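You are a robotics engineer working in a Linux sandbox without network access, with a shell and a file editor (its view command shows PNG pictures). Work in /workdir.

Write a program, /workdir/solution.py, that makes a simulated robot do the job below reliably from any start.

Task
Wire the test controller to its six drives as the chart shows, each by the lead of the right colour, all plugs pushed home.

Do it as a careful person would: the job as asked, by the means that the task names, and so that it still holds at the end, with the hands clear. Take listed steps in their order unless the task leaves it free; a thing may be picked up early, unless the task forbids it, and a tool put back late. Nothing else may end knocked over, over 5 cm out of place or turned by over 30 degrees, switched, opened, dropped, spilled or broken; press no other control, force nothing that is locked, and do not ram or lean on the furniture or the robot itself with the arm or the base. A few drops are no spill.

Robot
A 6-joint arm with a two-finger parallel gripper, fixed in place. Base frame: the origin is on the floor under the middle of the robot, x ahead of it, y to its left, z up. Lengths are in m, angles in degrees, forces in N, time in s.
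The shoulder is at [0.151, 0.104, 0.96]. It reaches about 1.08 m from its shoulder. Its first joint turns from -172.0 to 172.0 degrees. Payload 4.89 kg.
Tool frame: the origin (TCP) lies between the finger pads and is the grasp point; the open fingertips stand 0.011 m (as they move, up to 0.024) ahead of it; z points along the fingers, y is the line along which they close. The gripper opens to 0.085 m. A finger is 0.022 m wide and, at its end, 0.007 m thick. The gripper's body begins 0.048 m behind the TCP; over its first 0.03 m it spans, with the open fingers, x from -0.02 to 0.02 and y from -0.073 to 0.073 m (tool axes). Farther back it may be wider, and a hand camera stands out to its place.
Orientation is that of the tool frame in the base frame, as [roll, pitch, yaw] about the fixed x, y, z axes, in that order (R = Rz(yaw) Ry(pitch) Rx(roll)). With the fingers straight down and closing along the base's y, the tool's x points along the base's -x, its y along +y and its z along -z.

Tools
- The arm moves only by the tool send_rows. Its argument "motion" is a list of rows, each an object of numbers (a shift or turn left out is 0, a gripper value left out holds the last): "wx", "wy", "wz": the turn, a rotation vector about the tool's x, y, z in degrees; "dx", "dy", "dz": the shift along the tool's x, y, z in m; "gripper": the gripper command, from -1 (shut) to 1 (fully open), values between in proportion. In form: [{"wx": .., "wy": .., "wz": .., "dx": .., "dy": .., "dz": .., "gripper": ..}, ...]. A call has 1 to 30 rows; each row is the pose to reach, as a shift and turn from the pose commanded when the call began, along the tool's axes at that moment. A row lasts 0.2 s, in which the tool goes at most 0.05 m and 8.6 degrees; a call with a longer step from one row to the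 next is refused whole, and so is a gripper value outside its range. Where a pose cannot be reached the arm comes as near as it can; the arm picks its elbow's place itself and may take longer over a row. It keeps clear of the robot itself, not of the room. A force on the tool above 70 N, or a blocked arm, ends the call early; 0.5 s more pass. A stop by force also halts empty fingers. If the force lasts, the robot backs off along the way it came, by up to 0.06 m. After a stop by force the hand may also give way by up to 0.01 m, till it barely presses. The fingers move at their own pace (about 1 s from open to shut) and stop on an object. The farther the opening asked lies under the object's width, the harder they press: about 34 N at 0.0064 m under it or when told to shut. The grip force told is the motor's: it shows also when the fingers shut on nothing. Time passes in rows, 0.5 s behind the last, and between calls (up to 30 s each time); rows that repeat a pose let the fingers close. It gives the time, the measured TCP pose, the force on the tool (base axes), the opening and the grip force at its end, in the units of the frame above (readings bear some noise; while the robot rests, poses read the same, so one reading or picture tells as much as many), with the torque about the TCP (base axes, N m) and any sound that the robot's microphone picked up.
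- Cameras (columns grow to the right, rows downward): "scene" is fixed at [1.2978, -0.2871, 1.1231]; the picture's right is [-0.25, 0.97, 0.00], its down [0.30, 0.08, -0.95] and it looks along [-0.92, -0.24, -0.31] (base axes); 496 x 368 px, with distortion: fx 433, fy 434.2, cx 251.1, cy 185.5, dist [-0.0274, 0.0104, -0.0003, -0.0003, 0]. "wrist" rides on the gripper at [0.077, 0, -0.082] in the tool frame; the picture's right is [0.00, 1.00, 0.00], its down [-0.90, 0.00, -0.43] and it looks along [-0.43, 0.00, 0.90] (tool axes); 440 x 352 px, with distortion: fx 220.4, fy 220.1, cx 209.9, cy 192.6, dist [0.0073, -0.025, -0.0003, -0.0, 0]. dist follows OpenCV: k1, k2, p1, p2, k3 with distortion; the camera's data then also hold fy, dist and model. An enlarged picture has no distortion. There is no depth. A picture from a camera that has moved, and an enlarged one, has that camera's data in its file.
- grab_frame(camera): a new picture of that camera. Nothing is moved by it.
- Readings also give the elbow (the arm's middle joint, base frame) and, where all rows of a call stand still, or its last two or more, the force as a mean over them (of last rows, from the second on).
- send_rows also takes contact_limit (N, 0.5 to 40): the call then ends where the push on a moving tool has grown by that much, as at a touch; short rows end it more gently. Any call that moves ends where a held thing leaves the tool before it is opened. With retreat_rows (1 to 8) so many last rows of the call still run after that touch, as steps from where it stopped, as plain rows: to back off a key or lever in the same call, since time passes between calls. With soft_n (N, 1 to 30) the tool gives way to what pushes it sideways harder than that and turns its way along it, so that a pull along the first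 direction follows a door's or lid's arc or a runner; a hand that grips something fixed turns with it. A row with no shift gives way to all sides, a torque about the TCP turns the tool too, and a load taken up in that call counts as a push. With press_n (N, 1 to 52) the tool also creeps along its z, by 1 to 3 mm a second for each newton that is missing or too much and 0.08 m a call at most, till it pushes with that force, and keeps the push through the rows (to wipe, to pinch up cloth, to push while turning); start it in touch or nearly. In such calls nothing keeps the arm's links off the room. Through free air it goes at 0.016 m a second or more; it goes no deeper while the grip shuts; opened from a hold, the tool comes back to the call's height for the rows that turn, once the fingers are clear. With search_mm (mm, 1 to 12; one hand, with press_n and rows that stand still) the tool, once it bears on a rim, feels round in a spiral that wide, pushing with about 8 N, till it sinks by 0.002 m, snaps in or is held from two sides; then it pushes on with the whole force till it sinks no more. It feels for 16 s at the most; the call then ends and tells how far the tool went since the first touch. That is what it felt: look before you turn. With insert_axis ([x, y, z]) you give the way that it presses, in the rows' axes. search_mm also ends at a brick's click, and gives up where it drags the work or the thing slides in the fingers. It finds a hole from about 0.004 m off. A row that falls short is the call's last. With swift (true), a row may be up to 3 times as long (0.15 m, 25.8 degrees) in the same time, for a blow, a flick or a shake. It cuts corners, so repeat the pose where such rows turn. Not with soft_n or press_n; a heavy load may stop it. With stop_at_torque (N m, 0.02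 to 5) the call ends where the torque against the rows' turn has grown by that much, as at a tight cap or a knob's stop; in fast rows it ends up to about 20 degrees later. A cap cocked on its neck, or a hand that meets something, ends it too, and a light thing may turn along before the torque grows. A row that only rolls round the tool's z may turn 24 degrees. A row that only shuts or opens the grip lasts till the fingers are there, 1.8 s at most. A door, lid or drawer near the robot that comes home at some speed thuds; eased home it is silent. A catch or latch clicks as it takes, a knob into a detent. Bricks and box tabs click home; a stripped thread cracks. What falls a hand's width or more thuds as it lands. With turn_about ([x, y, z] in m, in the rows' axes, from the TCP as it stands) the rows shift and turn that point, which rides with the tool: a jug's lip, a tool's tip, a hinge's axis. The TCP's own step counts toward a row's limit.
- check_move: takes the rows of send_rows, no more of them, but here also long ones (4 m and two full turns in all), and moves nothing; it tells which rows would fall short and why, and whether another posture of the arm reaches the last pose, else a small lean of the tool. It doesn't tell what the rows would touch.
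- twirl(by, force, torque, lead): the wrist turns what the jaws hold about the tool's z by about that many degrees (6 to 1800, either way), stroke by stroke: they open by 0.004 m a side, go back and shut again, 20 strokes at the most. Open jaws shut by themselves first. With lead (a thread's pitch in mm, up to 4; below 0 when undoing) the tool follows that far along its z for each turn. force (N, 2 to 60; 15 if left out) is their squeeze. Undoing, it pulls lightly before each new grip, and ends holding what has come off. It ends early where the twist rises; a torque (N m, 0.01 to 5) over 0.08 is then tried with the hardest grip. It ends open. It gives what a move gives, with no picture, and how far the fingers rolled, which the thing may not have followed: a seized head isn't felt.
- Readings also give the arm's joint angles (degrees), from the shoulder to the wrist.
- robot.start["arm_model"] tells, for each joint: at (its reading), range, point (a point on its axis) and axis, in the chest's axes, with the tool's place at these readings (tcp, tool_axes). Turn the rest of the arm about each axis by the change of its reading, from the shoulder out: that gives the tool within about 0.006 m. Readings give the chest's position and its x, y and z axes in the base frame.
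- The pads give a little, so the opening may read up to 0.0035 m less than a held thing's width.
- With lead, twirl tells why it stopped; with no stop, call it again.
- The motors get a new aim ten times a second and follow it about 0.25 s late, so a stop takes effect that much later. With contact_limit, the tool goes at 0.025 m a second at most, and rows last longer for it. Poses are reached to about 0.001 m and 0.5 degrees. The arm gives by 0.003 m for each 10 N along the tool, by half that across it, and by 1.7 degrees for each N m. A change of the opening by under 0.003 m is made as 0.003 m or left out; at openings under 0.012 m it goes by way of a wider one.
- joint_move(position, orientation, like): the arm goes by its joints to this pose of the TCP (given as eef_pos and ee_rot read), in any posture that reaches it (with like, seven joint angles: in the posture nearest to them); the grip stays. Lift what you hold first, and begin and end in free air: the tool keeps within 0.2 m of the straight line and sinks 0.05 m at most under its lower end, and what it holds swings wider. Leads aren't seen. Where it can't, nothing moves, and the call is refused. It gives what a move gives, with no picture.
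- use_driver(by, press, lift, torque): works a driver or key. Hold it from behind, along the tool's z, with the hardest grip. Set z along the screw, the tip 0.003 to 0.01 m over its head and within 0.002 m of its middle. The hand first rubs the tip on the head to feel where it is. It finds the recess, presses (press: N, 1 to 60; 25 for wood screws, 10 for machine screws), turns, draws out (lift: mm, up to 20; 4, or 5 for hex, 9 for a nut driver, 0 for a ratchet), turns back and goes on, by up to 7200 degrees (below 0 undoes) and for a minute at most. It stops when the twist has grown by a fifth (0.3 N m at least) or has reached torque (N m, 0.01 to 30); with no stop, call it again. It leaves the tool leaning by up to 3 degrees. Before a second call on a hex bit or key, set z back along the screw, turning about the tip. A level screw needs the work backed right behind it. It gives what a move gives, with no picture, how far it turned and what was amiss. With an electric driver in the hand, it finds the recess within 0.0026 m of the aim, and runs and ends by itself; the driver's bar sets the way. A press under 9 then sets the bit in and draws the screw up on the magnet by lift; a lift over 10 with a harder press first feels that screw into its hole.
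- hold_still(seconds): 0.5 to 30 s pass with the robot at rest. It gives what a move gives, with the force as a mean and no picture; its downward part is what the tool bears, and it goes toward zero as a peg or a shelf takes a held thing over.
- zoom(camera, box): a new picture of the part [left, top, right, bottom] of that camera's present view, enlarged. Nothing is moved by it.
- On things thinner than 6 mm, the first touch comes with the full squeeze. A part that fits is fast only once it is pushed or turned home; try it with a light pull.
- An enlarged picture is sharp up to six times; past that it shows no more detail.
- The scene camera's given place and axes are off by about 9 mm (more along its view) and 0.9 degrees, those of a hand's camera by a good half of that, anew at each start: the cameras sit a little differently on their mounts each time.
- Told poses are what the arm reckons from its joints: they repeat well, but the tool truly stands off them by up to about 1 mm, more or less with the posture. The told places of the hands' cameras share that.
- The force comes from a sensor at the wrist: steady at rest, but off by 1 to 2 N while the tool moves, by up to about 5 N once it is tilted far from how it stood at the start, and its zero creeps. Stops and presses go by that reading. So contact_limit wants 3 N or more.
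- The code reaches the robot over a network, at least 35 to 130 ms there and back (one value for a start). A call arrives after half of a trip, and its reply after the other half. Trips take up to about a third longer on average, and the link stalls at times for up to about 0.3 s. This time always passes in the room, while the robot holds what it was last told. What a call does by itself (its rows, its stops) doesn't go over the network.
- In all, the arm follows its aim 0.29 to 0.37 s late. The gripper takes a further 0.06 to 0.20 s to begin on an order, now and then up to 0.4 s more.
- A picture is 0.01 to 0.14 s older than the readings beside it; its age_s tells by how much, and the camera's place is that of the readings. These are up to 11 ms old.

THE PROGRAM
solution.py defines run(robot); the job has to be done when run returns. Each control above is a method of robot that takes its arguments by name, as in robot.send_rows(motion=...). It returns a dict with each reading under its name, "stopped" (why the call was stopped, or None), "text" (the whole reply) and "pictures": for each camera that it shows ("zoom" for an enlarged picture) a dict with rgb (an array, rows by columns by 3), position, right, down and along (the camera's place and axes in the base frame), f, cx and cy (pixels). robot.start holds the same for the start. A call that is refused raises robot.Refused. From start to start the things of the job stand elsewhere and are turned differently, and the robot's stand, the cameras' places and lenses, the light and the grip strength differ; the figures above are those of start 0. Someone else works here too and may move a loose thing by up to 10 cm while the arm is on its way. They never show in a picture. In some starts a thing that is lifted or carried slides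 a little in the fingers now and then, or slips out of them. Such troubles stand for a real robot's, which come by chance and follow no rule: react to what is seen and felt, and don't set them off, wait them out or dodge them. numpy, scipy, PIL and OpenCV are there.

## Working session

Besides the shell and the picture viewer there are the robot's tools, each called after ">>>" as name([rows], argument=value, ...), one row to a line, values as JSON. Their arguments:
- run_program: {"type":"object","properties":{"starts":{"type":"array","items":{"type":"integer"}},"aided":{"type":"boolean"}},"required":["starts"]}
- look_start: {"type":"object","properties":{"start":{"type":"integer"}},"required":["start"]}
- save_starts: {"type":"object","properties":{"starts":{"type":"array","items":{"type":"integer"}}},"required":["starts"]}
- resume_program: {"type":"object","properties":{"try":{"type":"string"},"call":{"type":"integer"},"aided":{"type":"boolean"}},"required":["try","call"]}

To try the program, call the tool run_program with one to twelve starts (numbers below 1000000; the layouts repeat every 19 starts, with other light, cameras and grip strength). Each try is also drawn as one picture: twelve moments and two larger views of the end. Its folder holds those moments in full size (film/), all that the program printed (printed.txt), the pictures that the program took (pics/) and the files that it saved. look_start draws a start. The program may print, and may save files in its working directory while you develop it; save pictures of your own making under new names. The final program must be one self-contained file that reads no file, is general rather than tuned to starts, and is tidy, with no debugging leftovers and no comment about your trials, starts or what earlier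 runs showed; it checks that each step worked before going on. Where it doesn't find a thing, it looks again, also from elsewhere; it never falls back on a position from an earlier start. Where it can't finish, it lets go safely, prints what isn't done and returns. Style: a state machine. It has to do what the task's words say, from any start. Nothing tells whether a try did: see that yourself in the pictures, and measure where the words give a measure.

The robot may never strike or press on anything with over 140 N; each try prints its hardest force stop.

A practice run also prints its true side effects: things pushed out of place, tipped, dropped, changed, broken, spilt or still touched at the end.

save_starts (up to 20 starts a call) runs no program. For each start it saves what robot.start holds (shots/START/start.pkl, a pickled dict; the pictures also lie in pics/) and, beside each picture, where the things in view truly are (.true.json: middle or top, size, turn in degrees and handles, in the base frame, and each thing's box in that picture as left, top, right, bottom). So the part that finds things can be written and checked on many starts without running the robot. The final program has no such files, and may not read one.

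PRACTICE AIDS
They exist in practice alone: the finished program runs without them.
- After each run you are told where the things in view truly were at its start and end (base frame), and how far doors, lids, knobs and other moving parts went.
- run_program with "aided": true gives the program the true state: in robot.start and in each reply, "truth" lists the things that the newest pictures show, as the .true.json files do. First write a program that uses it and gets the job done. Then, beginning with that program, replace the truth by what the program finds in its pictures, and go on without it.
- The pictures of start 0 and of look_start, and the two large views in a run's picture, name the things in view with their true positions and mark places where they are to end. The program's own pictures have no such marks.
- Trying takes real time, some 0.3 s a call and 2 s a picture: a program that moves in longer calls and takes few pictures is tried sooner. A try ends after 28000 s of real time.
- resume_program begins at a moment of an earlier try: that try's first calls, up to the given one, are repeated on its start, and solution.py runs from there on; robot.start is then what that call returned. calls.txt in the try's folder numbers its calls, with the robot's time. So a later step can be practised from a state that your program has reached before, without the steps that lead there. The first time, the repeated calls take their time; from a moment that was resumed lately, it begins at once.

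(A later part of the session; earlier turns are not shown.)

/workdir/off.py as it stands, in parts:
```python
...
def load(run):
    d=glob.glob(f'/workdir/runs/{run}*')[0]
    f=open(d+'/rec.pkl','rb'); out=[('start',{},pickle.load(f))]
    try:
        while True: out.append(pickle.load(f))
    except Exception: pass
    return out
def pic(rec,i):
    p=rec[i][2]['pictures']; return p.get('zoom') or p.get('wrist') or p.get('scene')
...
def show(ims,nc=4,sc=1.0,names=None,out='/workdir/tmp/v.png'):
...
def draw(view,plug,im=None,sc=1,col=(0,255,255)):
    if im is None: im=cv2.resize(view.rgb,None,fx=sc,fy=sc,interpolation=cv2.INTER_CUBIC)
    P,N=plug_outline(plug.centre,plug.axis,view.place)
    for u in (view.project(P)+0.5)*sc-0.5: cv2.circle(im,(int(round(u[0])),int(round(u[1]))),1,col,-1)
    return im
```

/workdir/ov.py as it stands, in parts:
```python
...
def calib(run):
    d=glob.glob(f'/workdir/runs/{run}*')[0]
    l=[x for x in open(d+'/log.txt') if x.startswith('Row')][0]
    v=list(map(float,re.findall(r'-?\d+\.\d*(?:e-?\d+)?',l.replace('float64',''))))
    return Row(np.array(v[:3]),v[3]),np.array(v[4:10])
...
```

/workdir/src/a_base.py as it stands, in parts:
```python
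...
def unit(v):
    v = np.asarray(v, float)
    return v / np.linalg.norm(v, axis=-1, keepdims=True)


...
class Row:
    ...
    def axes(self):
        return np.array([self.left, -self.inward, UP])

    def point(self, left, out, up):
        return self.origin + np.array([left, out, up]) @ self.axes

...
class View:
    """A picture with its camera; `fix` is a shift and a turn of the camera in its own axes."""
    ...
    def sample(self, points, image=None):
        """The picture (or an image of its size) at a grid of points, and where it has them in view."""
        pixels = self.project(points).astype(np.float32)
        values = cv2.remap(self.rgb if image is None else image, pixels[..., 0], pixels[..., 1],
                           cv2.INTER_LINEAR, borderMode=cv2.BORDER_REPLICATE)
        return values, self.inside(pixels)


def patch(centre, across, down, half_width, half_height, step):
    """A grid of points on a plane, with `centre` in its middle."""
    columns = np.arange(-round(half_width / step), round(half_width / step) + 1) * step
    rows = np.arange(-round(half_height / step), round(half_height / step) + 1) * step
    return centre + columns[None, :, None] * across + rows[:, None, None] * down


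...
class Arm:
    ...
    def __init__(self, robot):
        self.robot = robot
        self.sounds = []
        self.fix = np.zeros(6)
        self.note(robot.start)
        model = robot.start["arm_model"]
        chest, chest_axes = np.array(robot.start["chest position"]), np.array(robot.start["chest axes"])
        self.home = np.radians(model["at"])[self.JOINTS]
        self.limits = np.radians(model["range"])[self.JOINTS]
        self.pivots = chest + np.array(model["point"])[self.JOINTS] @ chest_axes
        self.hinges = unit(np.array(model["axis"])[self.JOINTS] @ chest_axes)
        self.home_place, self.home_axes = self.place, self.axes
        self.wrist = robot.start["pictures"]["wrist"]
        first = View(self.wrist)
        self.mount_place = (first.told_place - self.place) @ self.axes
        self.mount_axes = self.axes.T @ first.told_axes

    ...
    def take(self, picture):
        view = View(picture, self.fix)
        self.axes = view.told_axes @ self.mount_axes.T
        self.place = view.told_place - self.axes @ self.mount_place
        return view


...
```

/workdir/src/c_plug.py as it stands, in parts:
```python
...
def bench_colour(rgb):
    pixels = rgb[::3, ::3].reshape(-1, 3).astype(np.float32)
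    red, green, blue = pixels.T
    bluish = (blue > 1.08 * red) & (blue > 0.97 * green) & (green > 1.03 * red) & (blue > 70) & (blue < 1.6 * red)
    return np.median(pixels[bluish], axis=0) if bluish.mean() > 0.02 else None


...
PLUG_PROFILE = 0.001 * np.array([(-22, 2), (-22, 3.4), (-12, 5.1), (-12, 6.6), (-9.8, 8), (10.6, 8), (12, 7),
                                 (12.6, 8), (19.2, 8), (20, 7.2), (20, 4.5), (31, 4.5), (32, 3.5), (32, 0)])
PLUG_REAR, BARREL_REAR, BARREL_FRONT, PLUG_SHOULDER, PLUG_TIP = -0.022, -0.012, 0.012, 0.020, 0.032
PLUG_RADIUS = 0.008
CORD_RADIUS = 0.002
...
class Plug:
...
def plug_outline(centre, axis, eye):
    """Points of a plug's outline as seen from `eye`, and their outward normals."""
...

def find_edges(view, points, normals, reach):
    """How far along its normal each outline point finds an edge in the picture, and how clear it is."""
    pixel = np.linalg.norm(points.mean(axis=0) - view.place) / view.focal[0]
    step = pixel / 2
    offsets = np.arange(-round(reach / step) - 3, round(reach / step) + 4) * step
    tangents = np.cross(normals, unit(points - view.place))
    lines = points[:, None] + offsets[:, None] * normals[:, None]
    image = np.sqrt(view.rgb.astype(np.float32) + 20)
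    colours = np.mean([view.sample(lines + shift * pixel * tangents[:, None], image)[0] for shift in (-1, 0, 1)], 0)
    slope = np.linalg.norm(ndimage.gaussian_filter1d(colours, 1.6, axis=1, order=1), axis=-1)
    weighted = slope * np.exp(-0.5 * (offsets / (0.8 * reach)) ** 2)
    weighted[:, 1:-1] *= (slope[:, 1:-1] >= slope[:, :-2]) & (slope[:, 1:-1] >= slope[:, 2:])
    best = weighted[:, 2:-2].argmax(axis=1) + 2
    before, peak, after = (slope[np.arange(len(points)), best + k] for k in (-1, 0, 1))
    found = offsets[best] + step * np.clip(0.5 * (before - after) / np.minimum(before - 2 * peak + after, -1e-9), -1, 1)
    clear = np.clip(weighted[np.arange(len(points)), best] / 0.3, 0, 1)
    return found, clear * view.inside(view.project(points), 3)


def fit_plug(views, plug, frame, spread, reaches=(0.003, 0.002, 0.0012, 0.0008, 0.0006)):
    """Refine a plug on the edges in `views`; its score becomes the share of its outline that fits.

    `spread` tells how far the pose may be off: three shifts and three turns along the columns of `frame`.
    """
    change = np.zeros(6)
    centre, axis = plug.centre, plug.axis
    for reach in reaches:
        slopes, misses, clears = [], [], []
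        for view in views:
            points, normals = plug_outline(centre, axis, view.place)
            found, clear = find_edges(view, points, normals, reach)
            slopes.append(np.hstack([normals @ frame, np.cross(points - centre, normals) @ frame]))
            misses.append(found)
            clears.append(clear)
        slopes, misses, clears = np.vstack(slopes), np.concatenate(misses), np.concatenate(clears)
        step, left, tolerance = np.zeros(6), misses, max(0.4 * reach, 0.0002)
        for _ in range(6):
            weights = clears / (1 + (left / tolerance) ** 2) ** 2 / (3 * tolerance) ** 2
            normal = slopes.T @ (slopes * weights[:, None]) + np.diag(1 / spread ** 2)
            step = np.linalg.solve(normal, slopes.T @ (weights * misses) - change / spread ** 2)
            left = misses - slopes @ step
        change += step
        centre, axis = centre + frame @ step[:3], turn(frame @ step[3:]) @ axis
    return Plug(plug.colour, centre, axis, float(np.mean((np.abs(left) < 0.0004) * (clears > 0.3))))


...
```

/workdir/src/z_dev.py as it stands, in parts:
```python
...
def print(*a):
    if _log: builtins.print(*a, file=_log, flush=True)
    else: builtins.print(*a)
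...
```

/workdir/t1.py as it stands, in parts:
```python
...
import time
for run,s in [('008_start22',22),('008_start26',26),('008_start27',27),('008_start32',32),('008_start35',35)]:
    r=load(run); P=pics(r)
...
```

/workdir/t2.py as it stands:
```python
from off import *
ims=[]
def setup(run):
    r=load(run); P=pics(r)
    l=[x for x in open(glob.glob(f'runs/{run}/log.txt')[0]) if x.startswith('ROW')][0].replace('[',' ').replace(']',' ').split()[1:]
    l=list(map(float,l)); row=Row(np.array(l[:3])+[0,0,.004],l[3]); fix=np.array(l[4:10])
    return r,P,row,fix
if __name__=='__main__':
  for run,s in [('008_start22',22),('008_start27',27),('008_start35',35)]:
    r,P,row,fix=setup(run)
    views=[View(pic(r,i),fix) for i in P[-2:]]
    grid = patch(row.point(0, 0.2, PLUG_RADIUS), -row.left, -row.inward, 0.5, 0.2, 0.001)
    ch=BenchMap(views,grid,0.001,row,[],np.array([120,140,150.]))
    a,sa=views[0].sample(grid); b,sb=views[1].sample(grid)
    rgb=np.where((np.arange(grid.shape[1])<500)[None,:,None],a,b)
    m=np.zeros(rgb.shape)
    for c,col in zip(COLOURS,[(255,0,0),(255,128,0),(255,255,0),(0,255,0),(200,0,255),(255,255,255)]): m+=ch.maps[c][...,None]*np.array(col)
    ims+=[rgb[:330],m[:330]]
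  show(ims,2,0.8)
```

View /workdir/runs/010_start0/m.png

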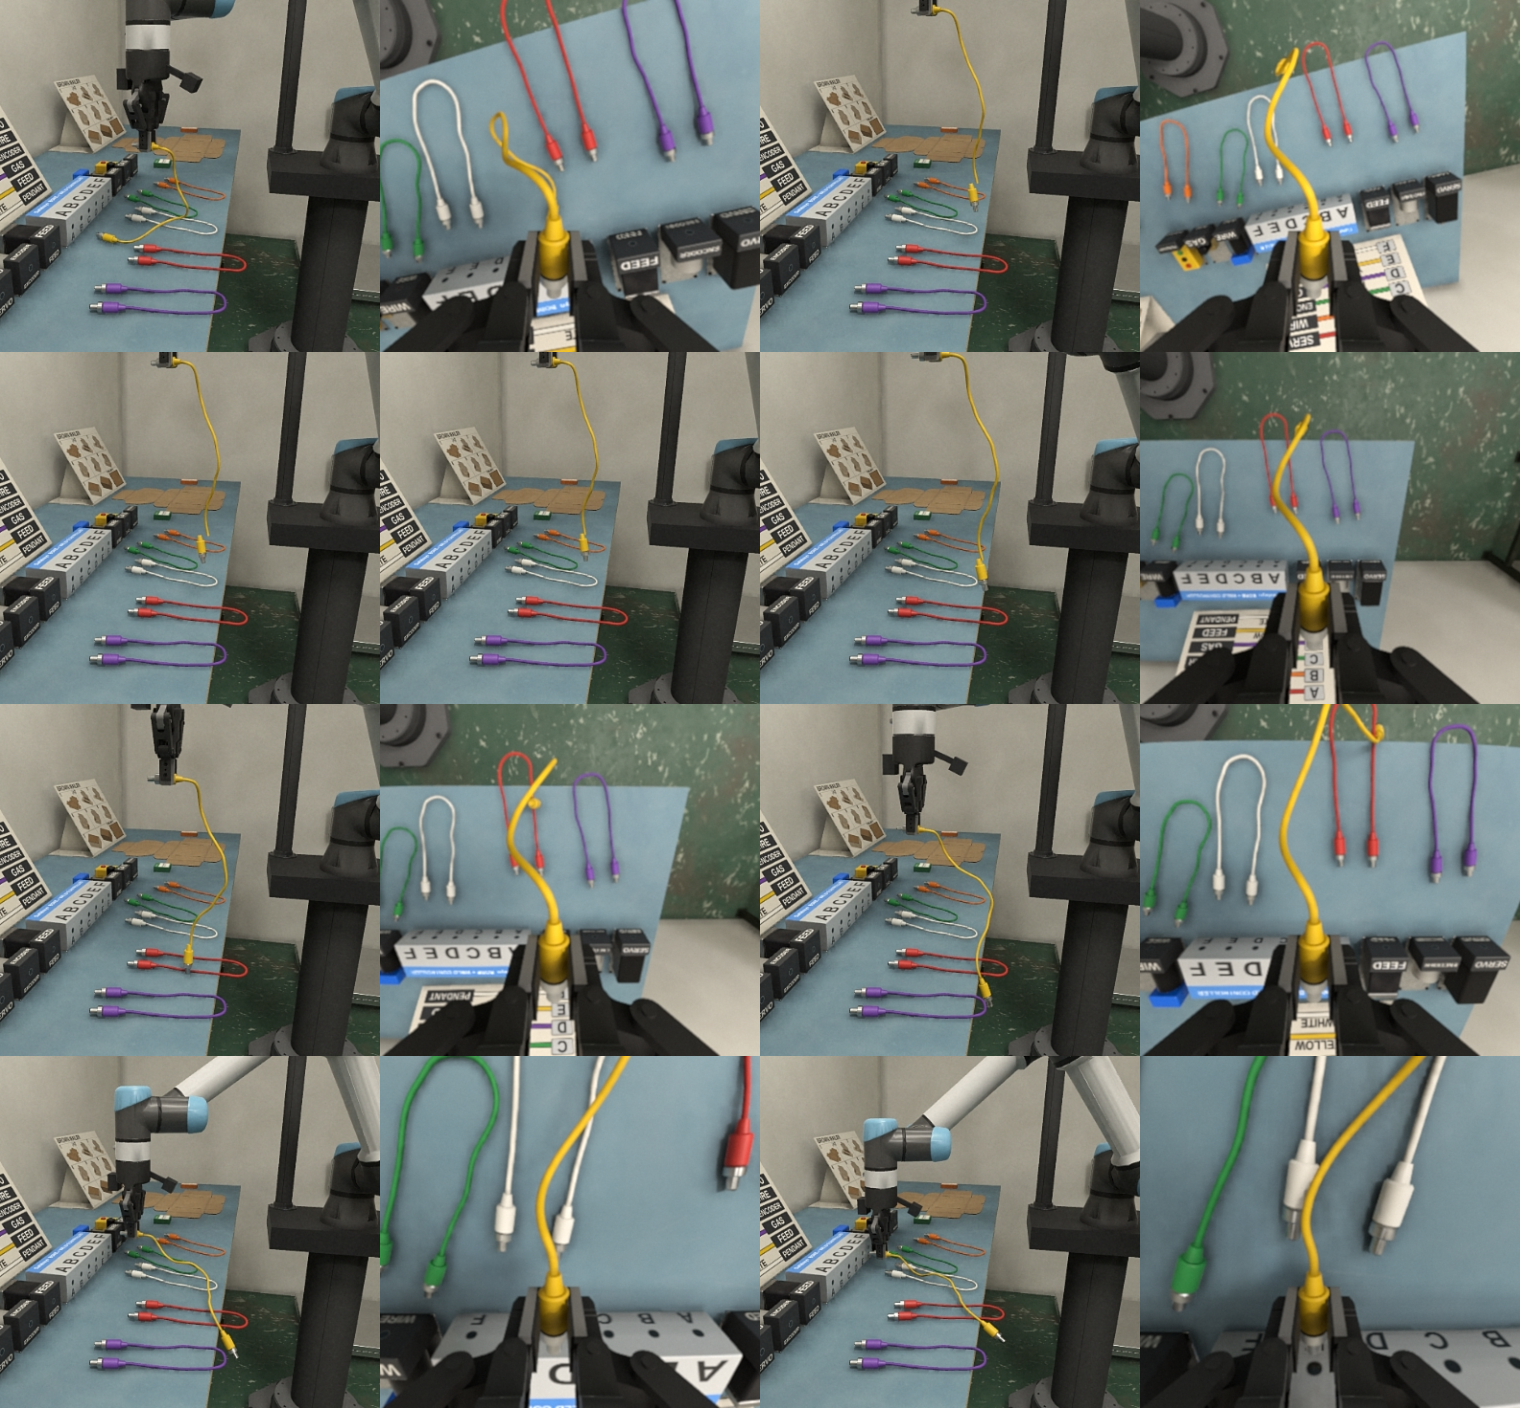

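```bash
cd /workdir && cat > t5.py <<'E'
from t2 import *
ims=[]
for run,s in [('008_start22',22),('008_start26',26),('008_start27',27),('008_start32',32),('008_start33',33),('008_start35',35)]:
  try:
    r,P,row,fix=setup(run)
  except Exception as e: print(run,e); continue
  views=[View(pic(r,i),fix) for i in P[-2:]]
  grid = patch(row.point(0, 0.2, PLUG_RADIUS), -row.left, -row.inward, 0.5, 0.2, 0.001)
  o=[]
  for v in views:
    b=bench_colour(v.rgb); rel=cv2.GaussianBlur(v.rgb.astype(np.float32),(0,0),1.5)/b
    h,sat,val=cv2.split(cv2.cvtColor(rel,cv2.COLOR_RGB2HSV))
    o.append(np.dstack([v.sample(grid,sat)[0]*800,v.sample(grid,val)[0]*160,v.sample(grid,np.float32((sat<0.12)&(val>0.65)))[0]*255]))
  m=np.where((np.arange(grid.shape[1])<500)[None,:,None],*o)
  ims+=[m[...,0],m[...,1],m[...,2]]
show(ims,3,0.5)
print(r[0][2]['arm_model']['range'])
E
python3 t5.py
```

```text
[[-170.0, 170.0], [-95.0, 112.0], [0.0, 0.0], [2.0, 164.0], [-66.0, 273.0], [-170.0, 170.0], [-175.0, 175.0]]
```

View /workdir/tmp/v.png

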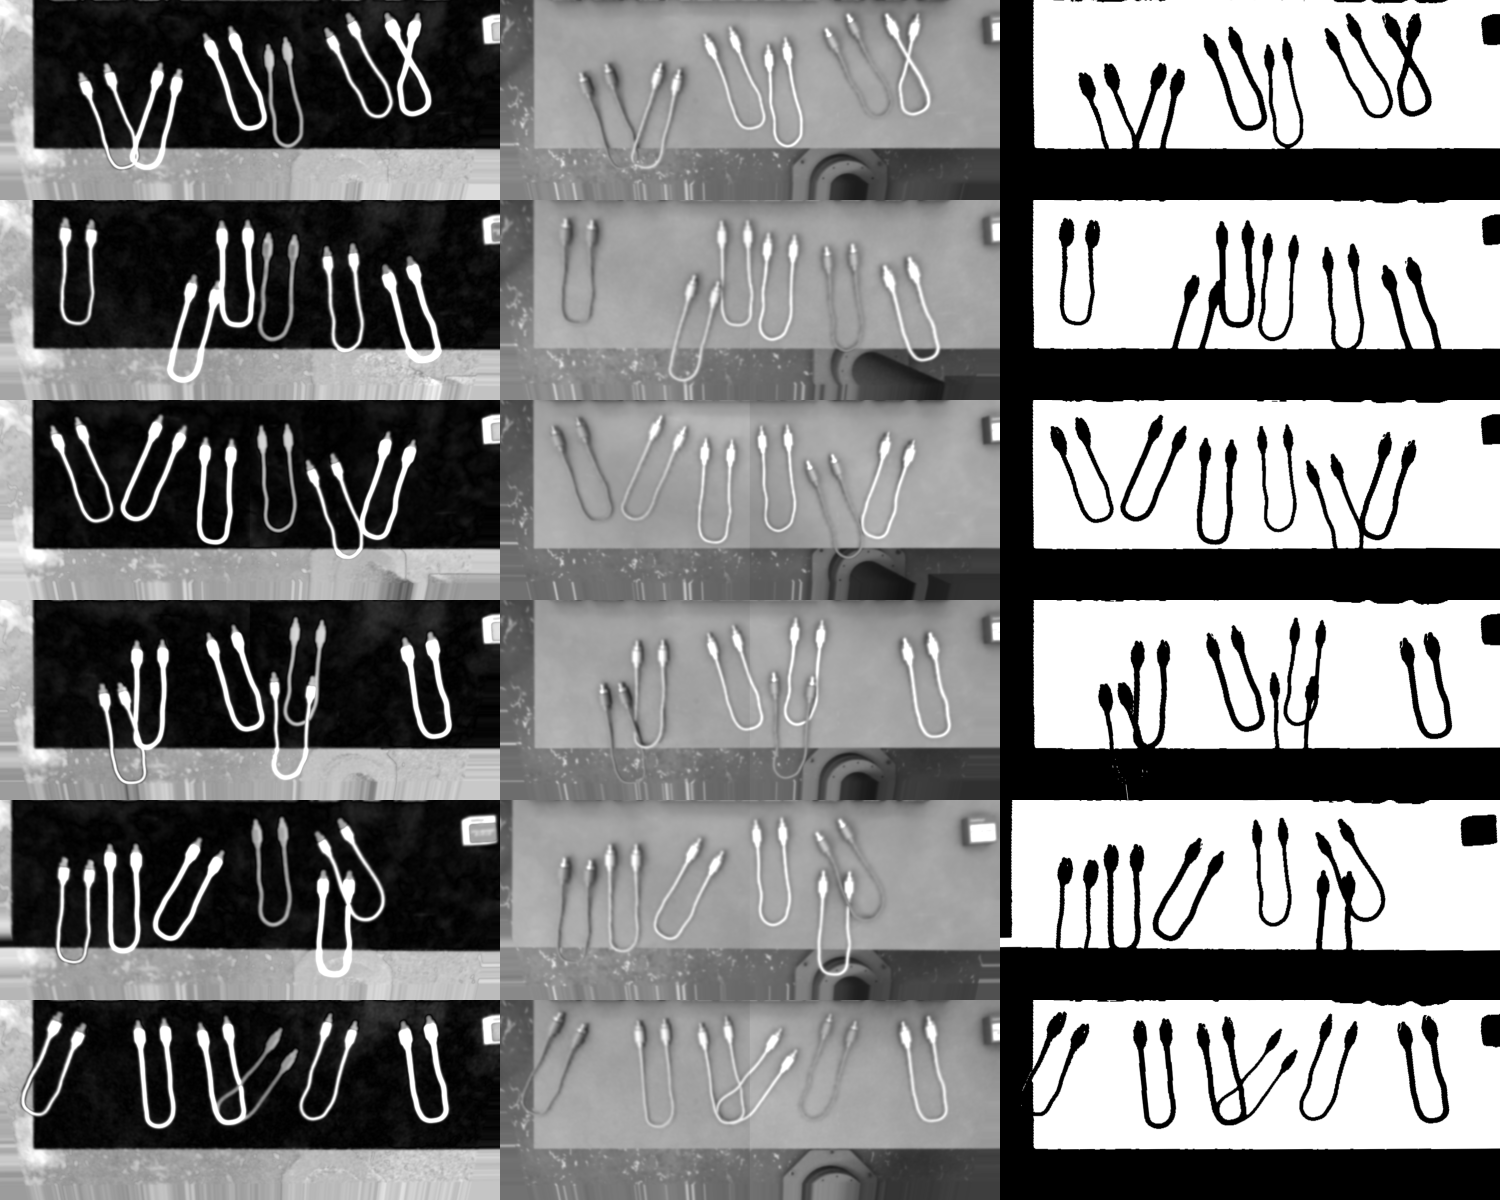

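```bash
cd /workdir && cat > hd.py <<'E'
from ov import *
def helds(run):
    d=glob.glob(f'/workdir/runs/{run}*')[0]; out=[]; n=0; first=None
    for l in open(d+'/log.txt'):
        m=re.match(r'   #(\d+)',l)
        if m: n=int(m.group(1))
        if l.startswith('  chose'): col=l.split()[1]; first=None
        if l.startswith('  held'):
            v=list(map(float,re.findall(r'-?\d+\.\d*(?:e-?\d+)?',l)))
            if first is None: first=(np.array(v[7:10]),np.array(v[10:13]))
            out.append((n,col,first,(np.array(v[:3]),np.array(v[3:6])),v[6]))
    return out
def hand_view(r,n,fix):
    class R: start=r[0][2]
    a=Arm(R); a.fix=fix; v=a.take(pic(r,n)); return a,v
if __name__=='__main__':
    ims=[];names=[]
    run=sys.argv[1]; r=load(run); row,fix=calib(run); H=helds(run)
    for k in eval(sys.argv[2]):
        n,col,first,fit,sc=H[k]; a,v=hand_view(r,n,fix)
        c,ax=first if len(sys.argv)>3 else fit
        c=c*[1,0,1]+[0,fit[0][1],0]
        im=draw(v,Plug(col,a.place+a.axes@c,a.axes@ax),sc=2)
        ims.append(im[:,230:-230]); names.append('%d %.2f'%(n,sc))
    show(ims,4,0.9,names)
E
python3 hd.py 009_start3 "[0,1,3,5,7,9,11,15]" first
```

```text
(no output)
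```

View /workdir/tmp/v.png

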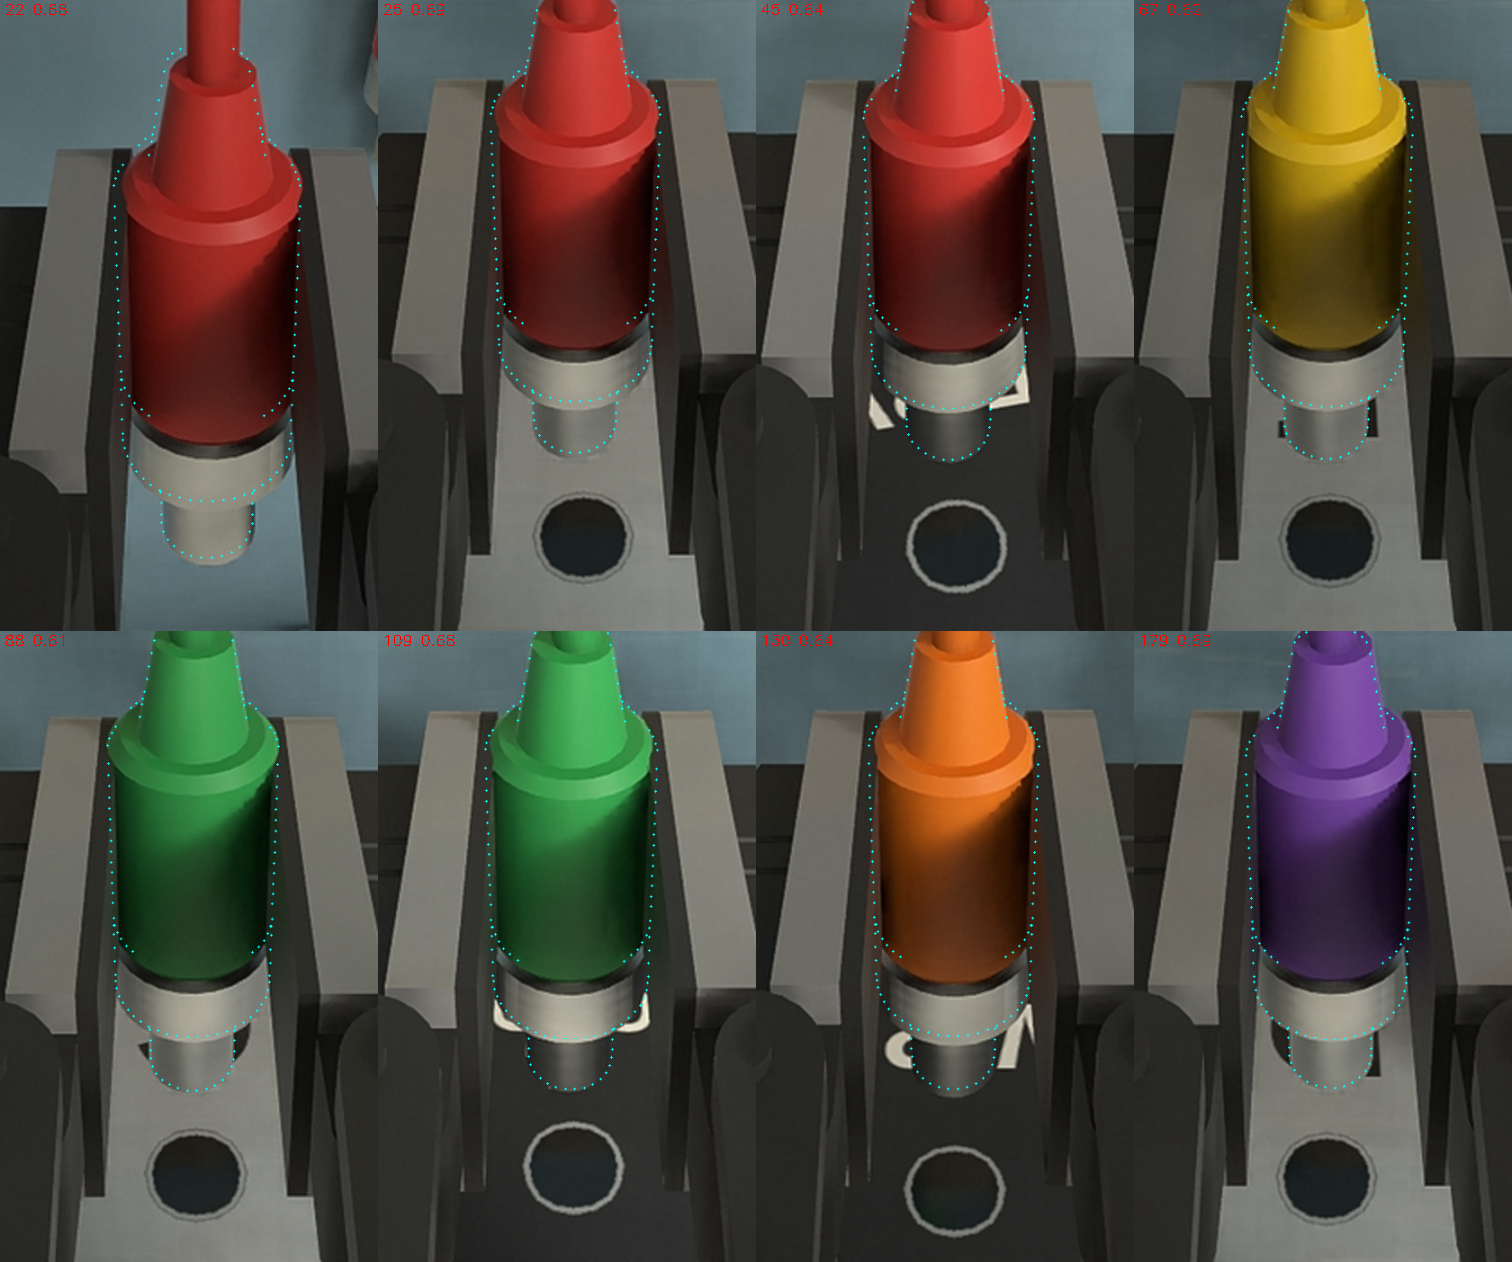

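```bash
cd /workdir && python3 - <<'E'
p='src/c_plug.py'; s=open(p).read()
s=s.replace('''def find_edges(''','''def held_outline(centre, axis, eye):
    """The outline of a plug between the pads: they hide its flanks, but its rings show from so near."""
    points, normals = plug_outline(centre, axis, eye)
    side = unit(np.cross(axis, eye - centre))
    angles = np.radians(np.arange(-50, 51, 7))[:, None]
    arc = np.cos(angles) * np.cross(side, axis) + np.sin(angles) * side
    for along, radius in PLUG_RINGS:
        ring = centre + along * axis + radius * arc
        points = np.vstack([points, ring])
        normals = np.vstack([normals, unit(np.cross(np.cross(axis, arc), eye - ring))])
    shown = np.abs((points - centre) @ side) < 0.0068
    return points[shown], normals[shown]


def find_edges(''')
s=s.replace("PLUG_RADIUS = 0.008","PLUG_RINGS = PLUG_PROFILE[[4, 7]]\nPLUG_RADIUS = 0.008")
s=s.replace("def fit_plug(views, plug, frame, spread, reaches=(0.003, 0.002, 0.0012, 0.0008, 0.0006)):","def fit_plug(views, plug, frame, spread, reaches=(0.003, 0.002, 0.0012, 0.0008, 0.0006), outline=plug_outline):")
s=s.replace("points, normals = plug_outline(centre, axis, view.place)\n            found","points, normals = outline(centre, axis, view.place)\n            found")
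open(p,'w').write(s)
E
cat > t6.py <<'E'
from hd import *
import off,time
data=[]
for run in ['009_start0','009_start3']:
    r=load(run); row,fix=calib(run)
    for n,col,first,fit,sc in helds(run):
        a,v=hand_view(r,n,fix); data.append((run,n,col,a,v,first))
t=time.time(); D=[]
rows=[]
for run,n,col,a,v,(c,ax) in data:
    p=Plug(col,a.place+a.axes@c,a.axes@ax)
    f=fit_plug([v],p,a.axes,np.array([0.004, 0.0015, 0.004, 0.01, 0.2, 0.015]),outline=held_outline)
    d=(f.along(.032)-p.along(.032))@a.axes*1000; los=unit(p.along(.032)-v.place)@a.axes
    D.append([*d,d@np.cross(los,[0,1,0]),np.degrees(np.arcsin(np.cross(p.axis,f.axis)@a.axes[:,1])),f.score]); rows.append('%d %s'%(n,np.round(D[-1],1)))
    P,N=held_outline(f.centre,f.axis,v.place); e,cl=find_edges(v,P,N,0.0008); al=np.round((P-f.centre)@f.axis*1000,1)
    data[len(D)-1]+=((al,e*np.sign(N@f.axis+1e-9)),)
print(' | '.join(rows)); D=np.array(D); print(np.median(D,0),1.48*np.median(abs(D-np.median(D,0)),0),(time.time()-t)/len(D))
al=np.concatenate([d[-1][0] for d in data]); e=np.concatenate([d[-1][1] for d in data])*1000
for k in [-22,-12,-9.8,10.6,12.6,19.2,20,31,32]:
    m=al==k
    if m.any(): print(k,m.sum(),np.round(np.percentile(e[m],[25,50,75]),2))
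E
python3 t6.py
```

```text
22 [ 0.9  1.2 -1.5  0.6 -3.   0.8] | 25 [ 1.5  1.2 -1.9  0.5 -2.5  0.8] | 43 [ 1.1  1.1 -1.   0.  -0.6  0.9] | 46 [ 1.   1.2 -0.8 -0.  -0.6  0.9] | 63 [ 2.   1.2 -1.7  0.  -0.8  0.9] | 66 [ 1.   1.3 -2.3  1.1 -4.5  0.8] | 83 [ 0.3  1.3 -1.9  1.3 -3.1  0.8] | 86 [ 0.4  1.3 -2.   1.3 -3.1  0.8] | 103 [ 0.6  1.2 -1.7  0.9 -3.6  0.8] | 106 [ 0.8  1.2 -1.8  0.9 -3.5  0.8] | 124 [ 0.6  1.1 -1.7  0.9 -3.4  0.9] | 127 [ 1.   1.2 -1.9  0.8 -3.1  0.8] | 165 [ 0.2  1.1  0.2 -0.3 -1.   0.7] | 168 [ 1.5  1.2 -1.9  0.5 -1.6  0.8] | 186 [ 1.3  1.2 -0.8 -0.2 -0.7  0.8] | 189 [ 1.5  1.3 -1.  -0.2 -0.8  0.8] | 207 [ 0.1  1.3 -1.6  1.1 -3.6  0.9] | 210 [ 0.3  1.3 -1.8  1.2 -3.5  0.8] | 22 [ 0.5  1.4 -1.2  0.6  1.   0.9] | 25 [-0.7  1.4 -1.6  1.7 -3.   0.8] | 42 [ 0.8  1.4 -1.   0.3  0.6  0.8] | 45 [-0.2  1.5 -1.7  1.4 -3.3  0.8] | 64 [ 0.6  1.5 -0.8  0.2  0.9  0.9] | 67 [ 0.   1.5 -1.6  1.2 -2.8  0.8] | 85 [ 0.6  1.4 -0.9  0.3  0.7  0.9] | 88 [-0.4  1.5 -1.3  1.3 -2.8  0.8] | 106 [-0.5  1.5 -1.2  1.2 -2.9  0.8] | 109 [-0.6  1.5 -1.4  1.5 -3.4  0.8] | 127 [ 0.2  1.5 -1.2  0.8  0.2  0.9] | 130 [-0.8  1.6 -1.9  1.9 -3.7  0.8] | 147 [ 0.1  1.6 -0.6  0.3 -0.9  0.8] | 150 [ 0.3  1.5 -0.5  0.2 -0.6  0.8] | 176 [ 0.1  1.5 -1.9  1.4 -4.   0.9] | 179 [ 0.3  1.5 -1.9  1.3 -3.8  0.8] | 208 [-1.   1.6  2.2 -1.   2.4  0.5] | 226 [-0.5  1.6 -1.   1.1 -1.8  0.8] | 229 [ 1.4  1.3 -6.1  3.8 -9.1  0.7] | 231 [ 1.5  1.4 -6.2  3.8 -9.3  0.7]
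[ 0.4419  1.35   -1.5708  0.8926 -2.8656  0.8021] [0.7051 0.1919 0.5425 0.7069 1.5988 0.0462] 0.016560905858090048
-22 228 [-0.18  0.    0.25]
-12 210 [-0.04  0.02  0.09]
-9.8 580 [-0.06 -0.04 -0.01]
10.6 212 [0.04 0.1  0.18]
12.6 570 [0.   0.07 0.15]
19.2 588 [-0.11 -0.06  0.02]
20 16 [-0.12 -0.04  0.1 ]
31 524 [-0.75 -0.45 -0.06]
32 4 [-0.03 -0.01  0.01]
```

```bash
cd /workdir && cat > t7.py <<'E'
from hd import *
data=[]
for run in ['009_start0','009_start3']:
    r=load(run); row,fix=calib(run); R={}
    for n,col,first,fit,sc in helds(run):
        if run[-1]=='3' and n>200: continue
        a,v=hand_view(r,n,fix); c,ax=first
        p=Plug(col,a.place+a.axes@c,a.axes@ax)
        f=fit_plug([v],p,a.axes,np.array([1e-5, 0.0015, 1e-5, 1e-5, 1e-5, 0.015]),outline=held_outline)
        P,N=held_outline(f.centre,f.axis,v.place); e,cl=find_edges(v,P,N,0.0012); al=np.round((P-f.centre)@f.axis*1000,1)
        na=N@f.axis; rad=np.linalg.norm(P-f.centre-al[:,None]/1000*f.axis,axis=1)
        for k in [-22,-12,-9.8,10.6,12.6,19.2,31]:
            m=(al==k)&(abs(na)>0.45)&(cl>0.3)
            if m.sum()>2: R.setdefault(k,[]).append(np.median(e[m]/na[m])*1000)
        for nm,lo,hi in [('boot',-21,-13),('pin',21,30)]:
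            m=(al>lo)&(al<hi)&(cl>0.3)
            if m.sum()>2: R.setdefault(nm,[]).append(np.median(e[m])*1000)
    for k,x in R.items(): print(run,k,len(x),np.round(np.percentile(x,[10,25,50,75,90]),2))
E
python3 t7.py
```

```text
009_start0 -22 11 [-1.17 -1.08 -0.91 -0.6  -0.53]
009_start0 -12 16 [-1.3  -1.26 -1.01 -0.57 -0.42]
009_start0 -9.8 18 [-1.66 -1.34 -1.   -0.15  0.12]
009_start0 10.6 18 [-0.01  0.15  0.69  1.34  1.5 ]
009_start0 12.6 18 [-0.62 -0.5  -0.31 -0.01  0.2 ]
009_start0 19.2 18 [-0.53 -0.4  -0.14 -0.03  0.37]
009_start0 31 18 [-0.86 -0.67 -0.32 -0.05  0.1 ]
009_start0 boot 18 [0.14 0.26 0.44 0.51 0.61]
009_start0 pin 13 [-0.17 -0.07  0.04  0.09  0.28]
009_start3 -22 7 [-0.14  0.16  0.21  0.49  0.7 ]
009_start3 -12 14 [-0.27  0.14  0.26  0.56  0.69]
009_start3 -9.8 16 [-1.18 -0.8  -0.7  -0.5  -0.24]
009_start3 10.6 16 [0.37 0.63 0.72 1.24 1.28]
009_start3 12.6 16 [0.12 0.46 0.63 0.89 1.28]
009_start3 19.2 14 [0.44 0.6  0.7  1.16 1.33]
009_start3 31 14 [0.34 0.39 0.47 0.89 1.19]
009_start3 boot 16 [-0.06 -0.04  0.05  0.08  0.18]
009_start3 pin 13 [-0.07  0.01  0.25  0.36  0.39]
```

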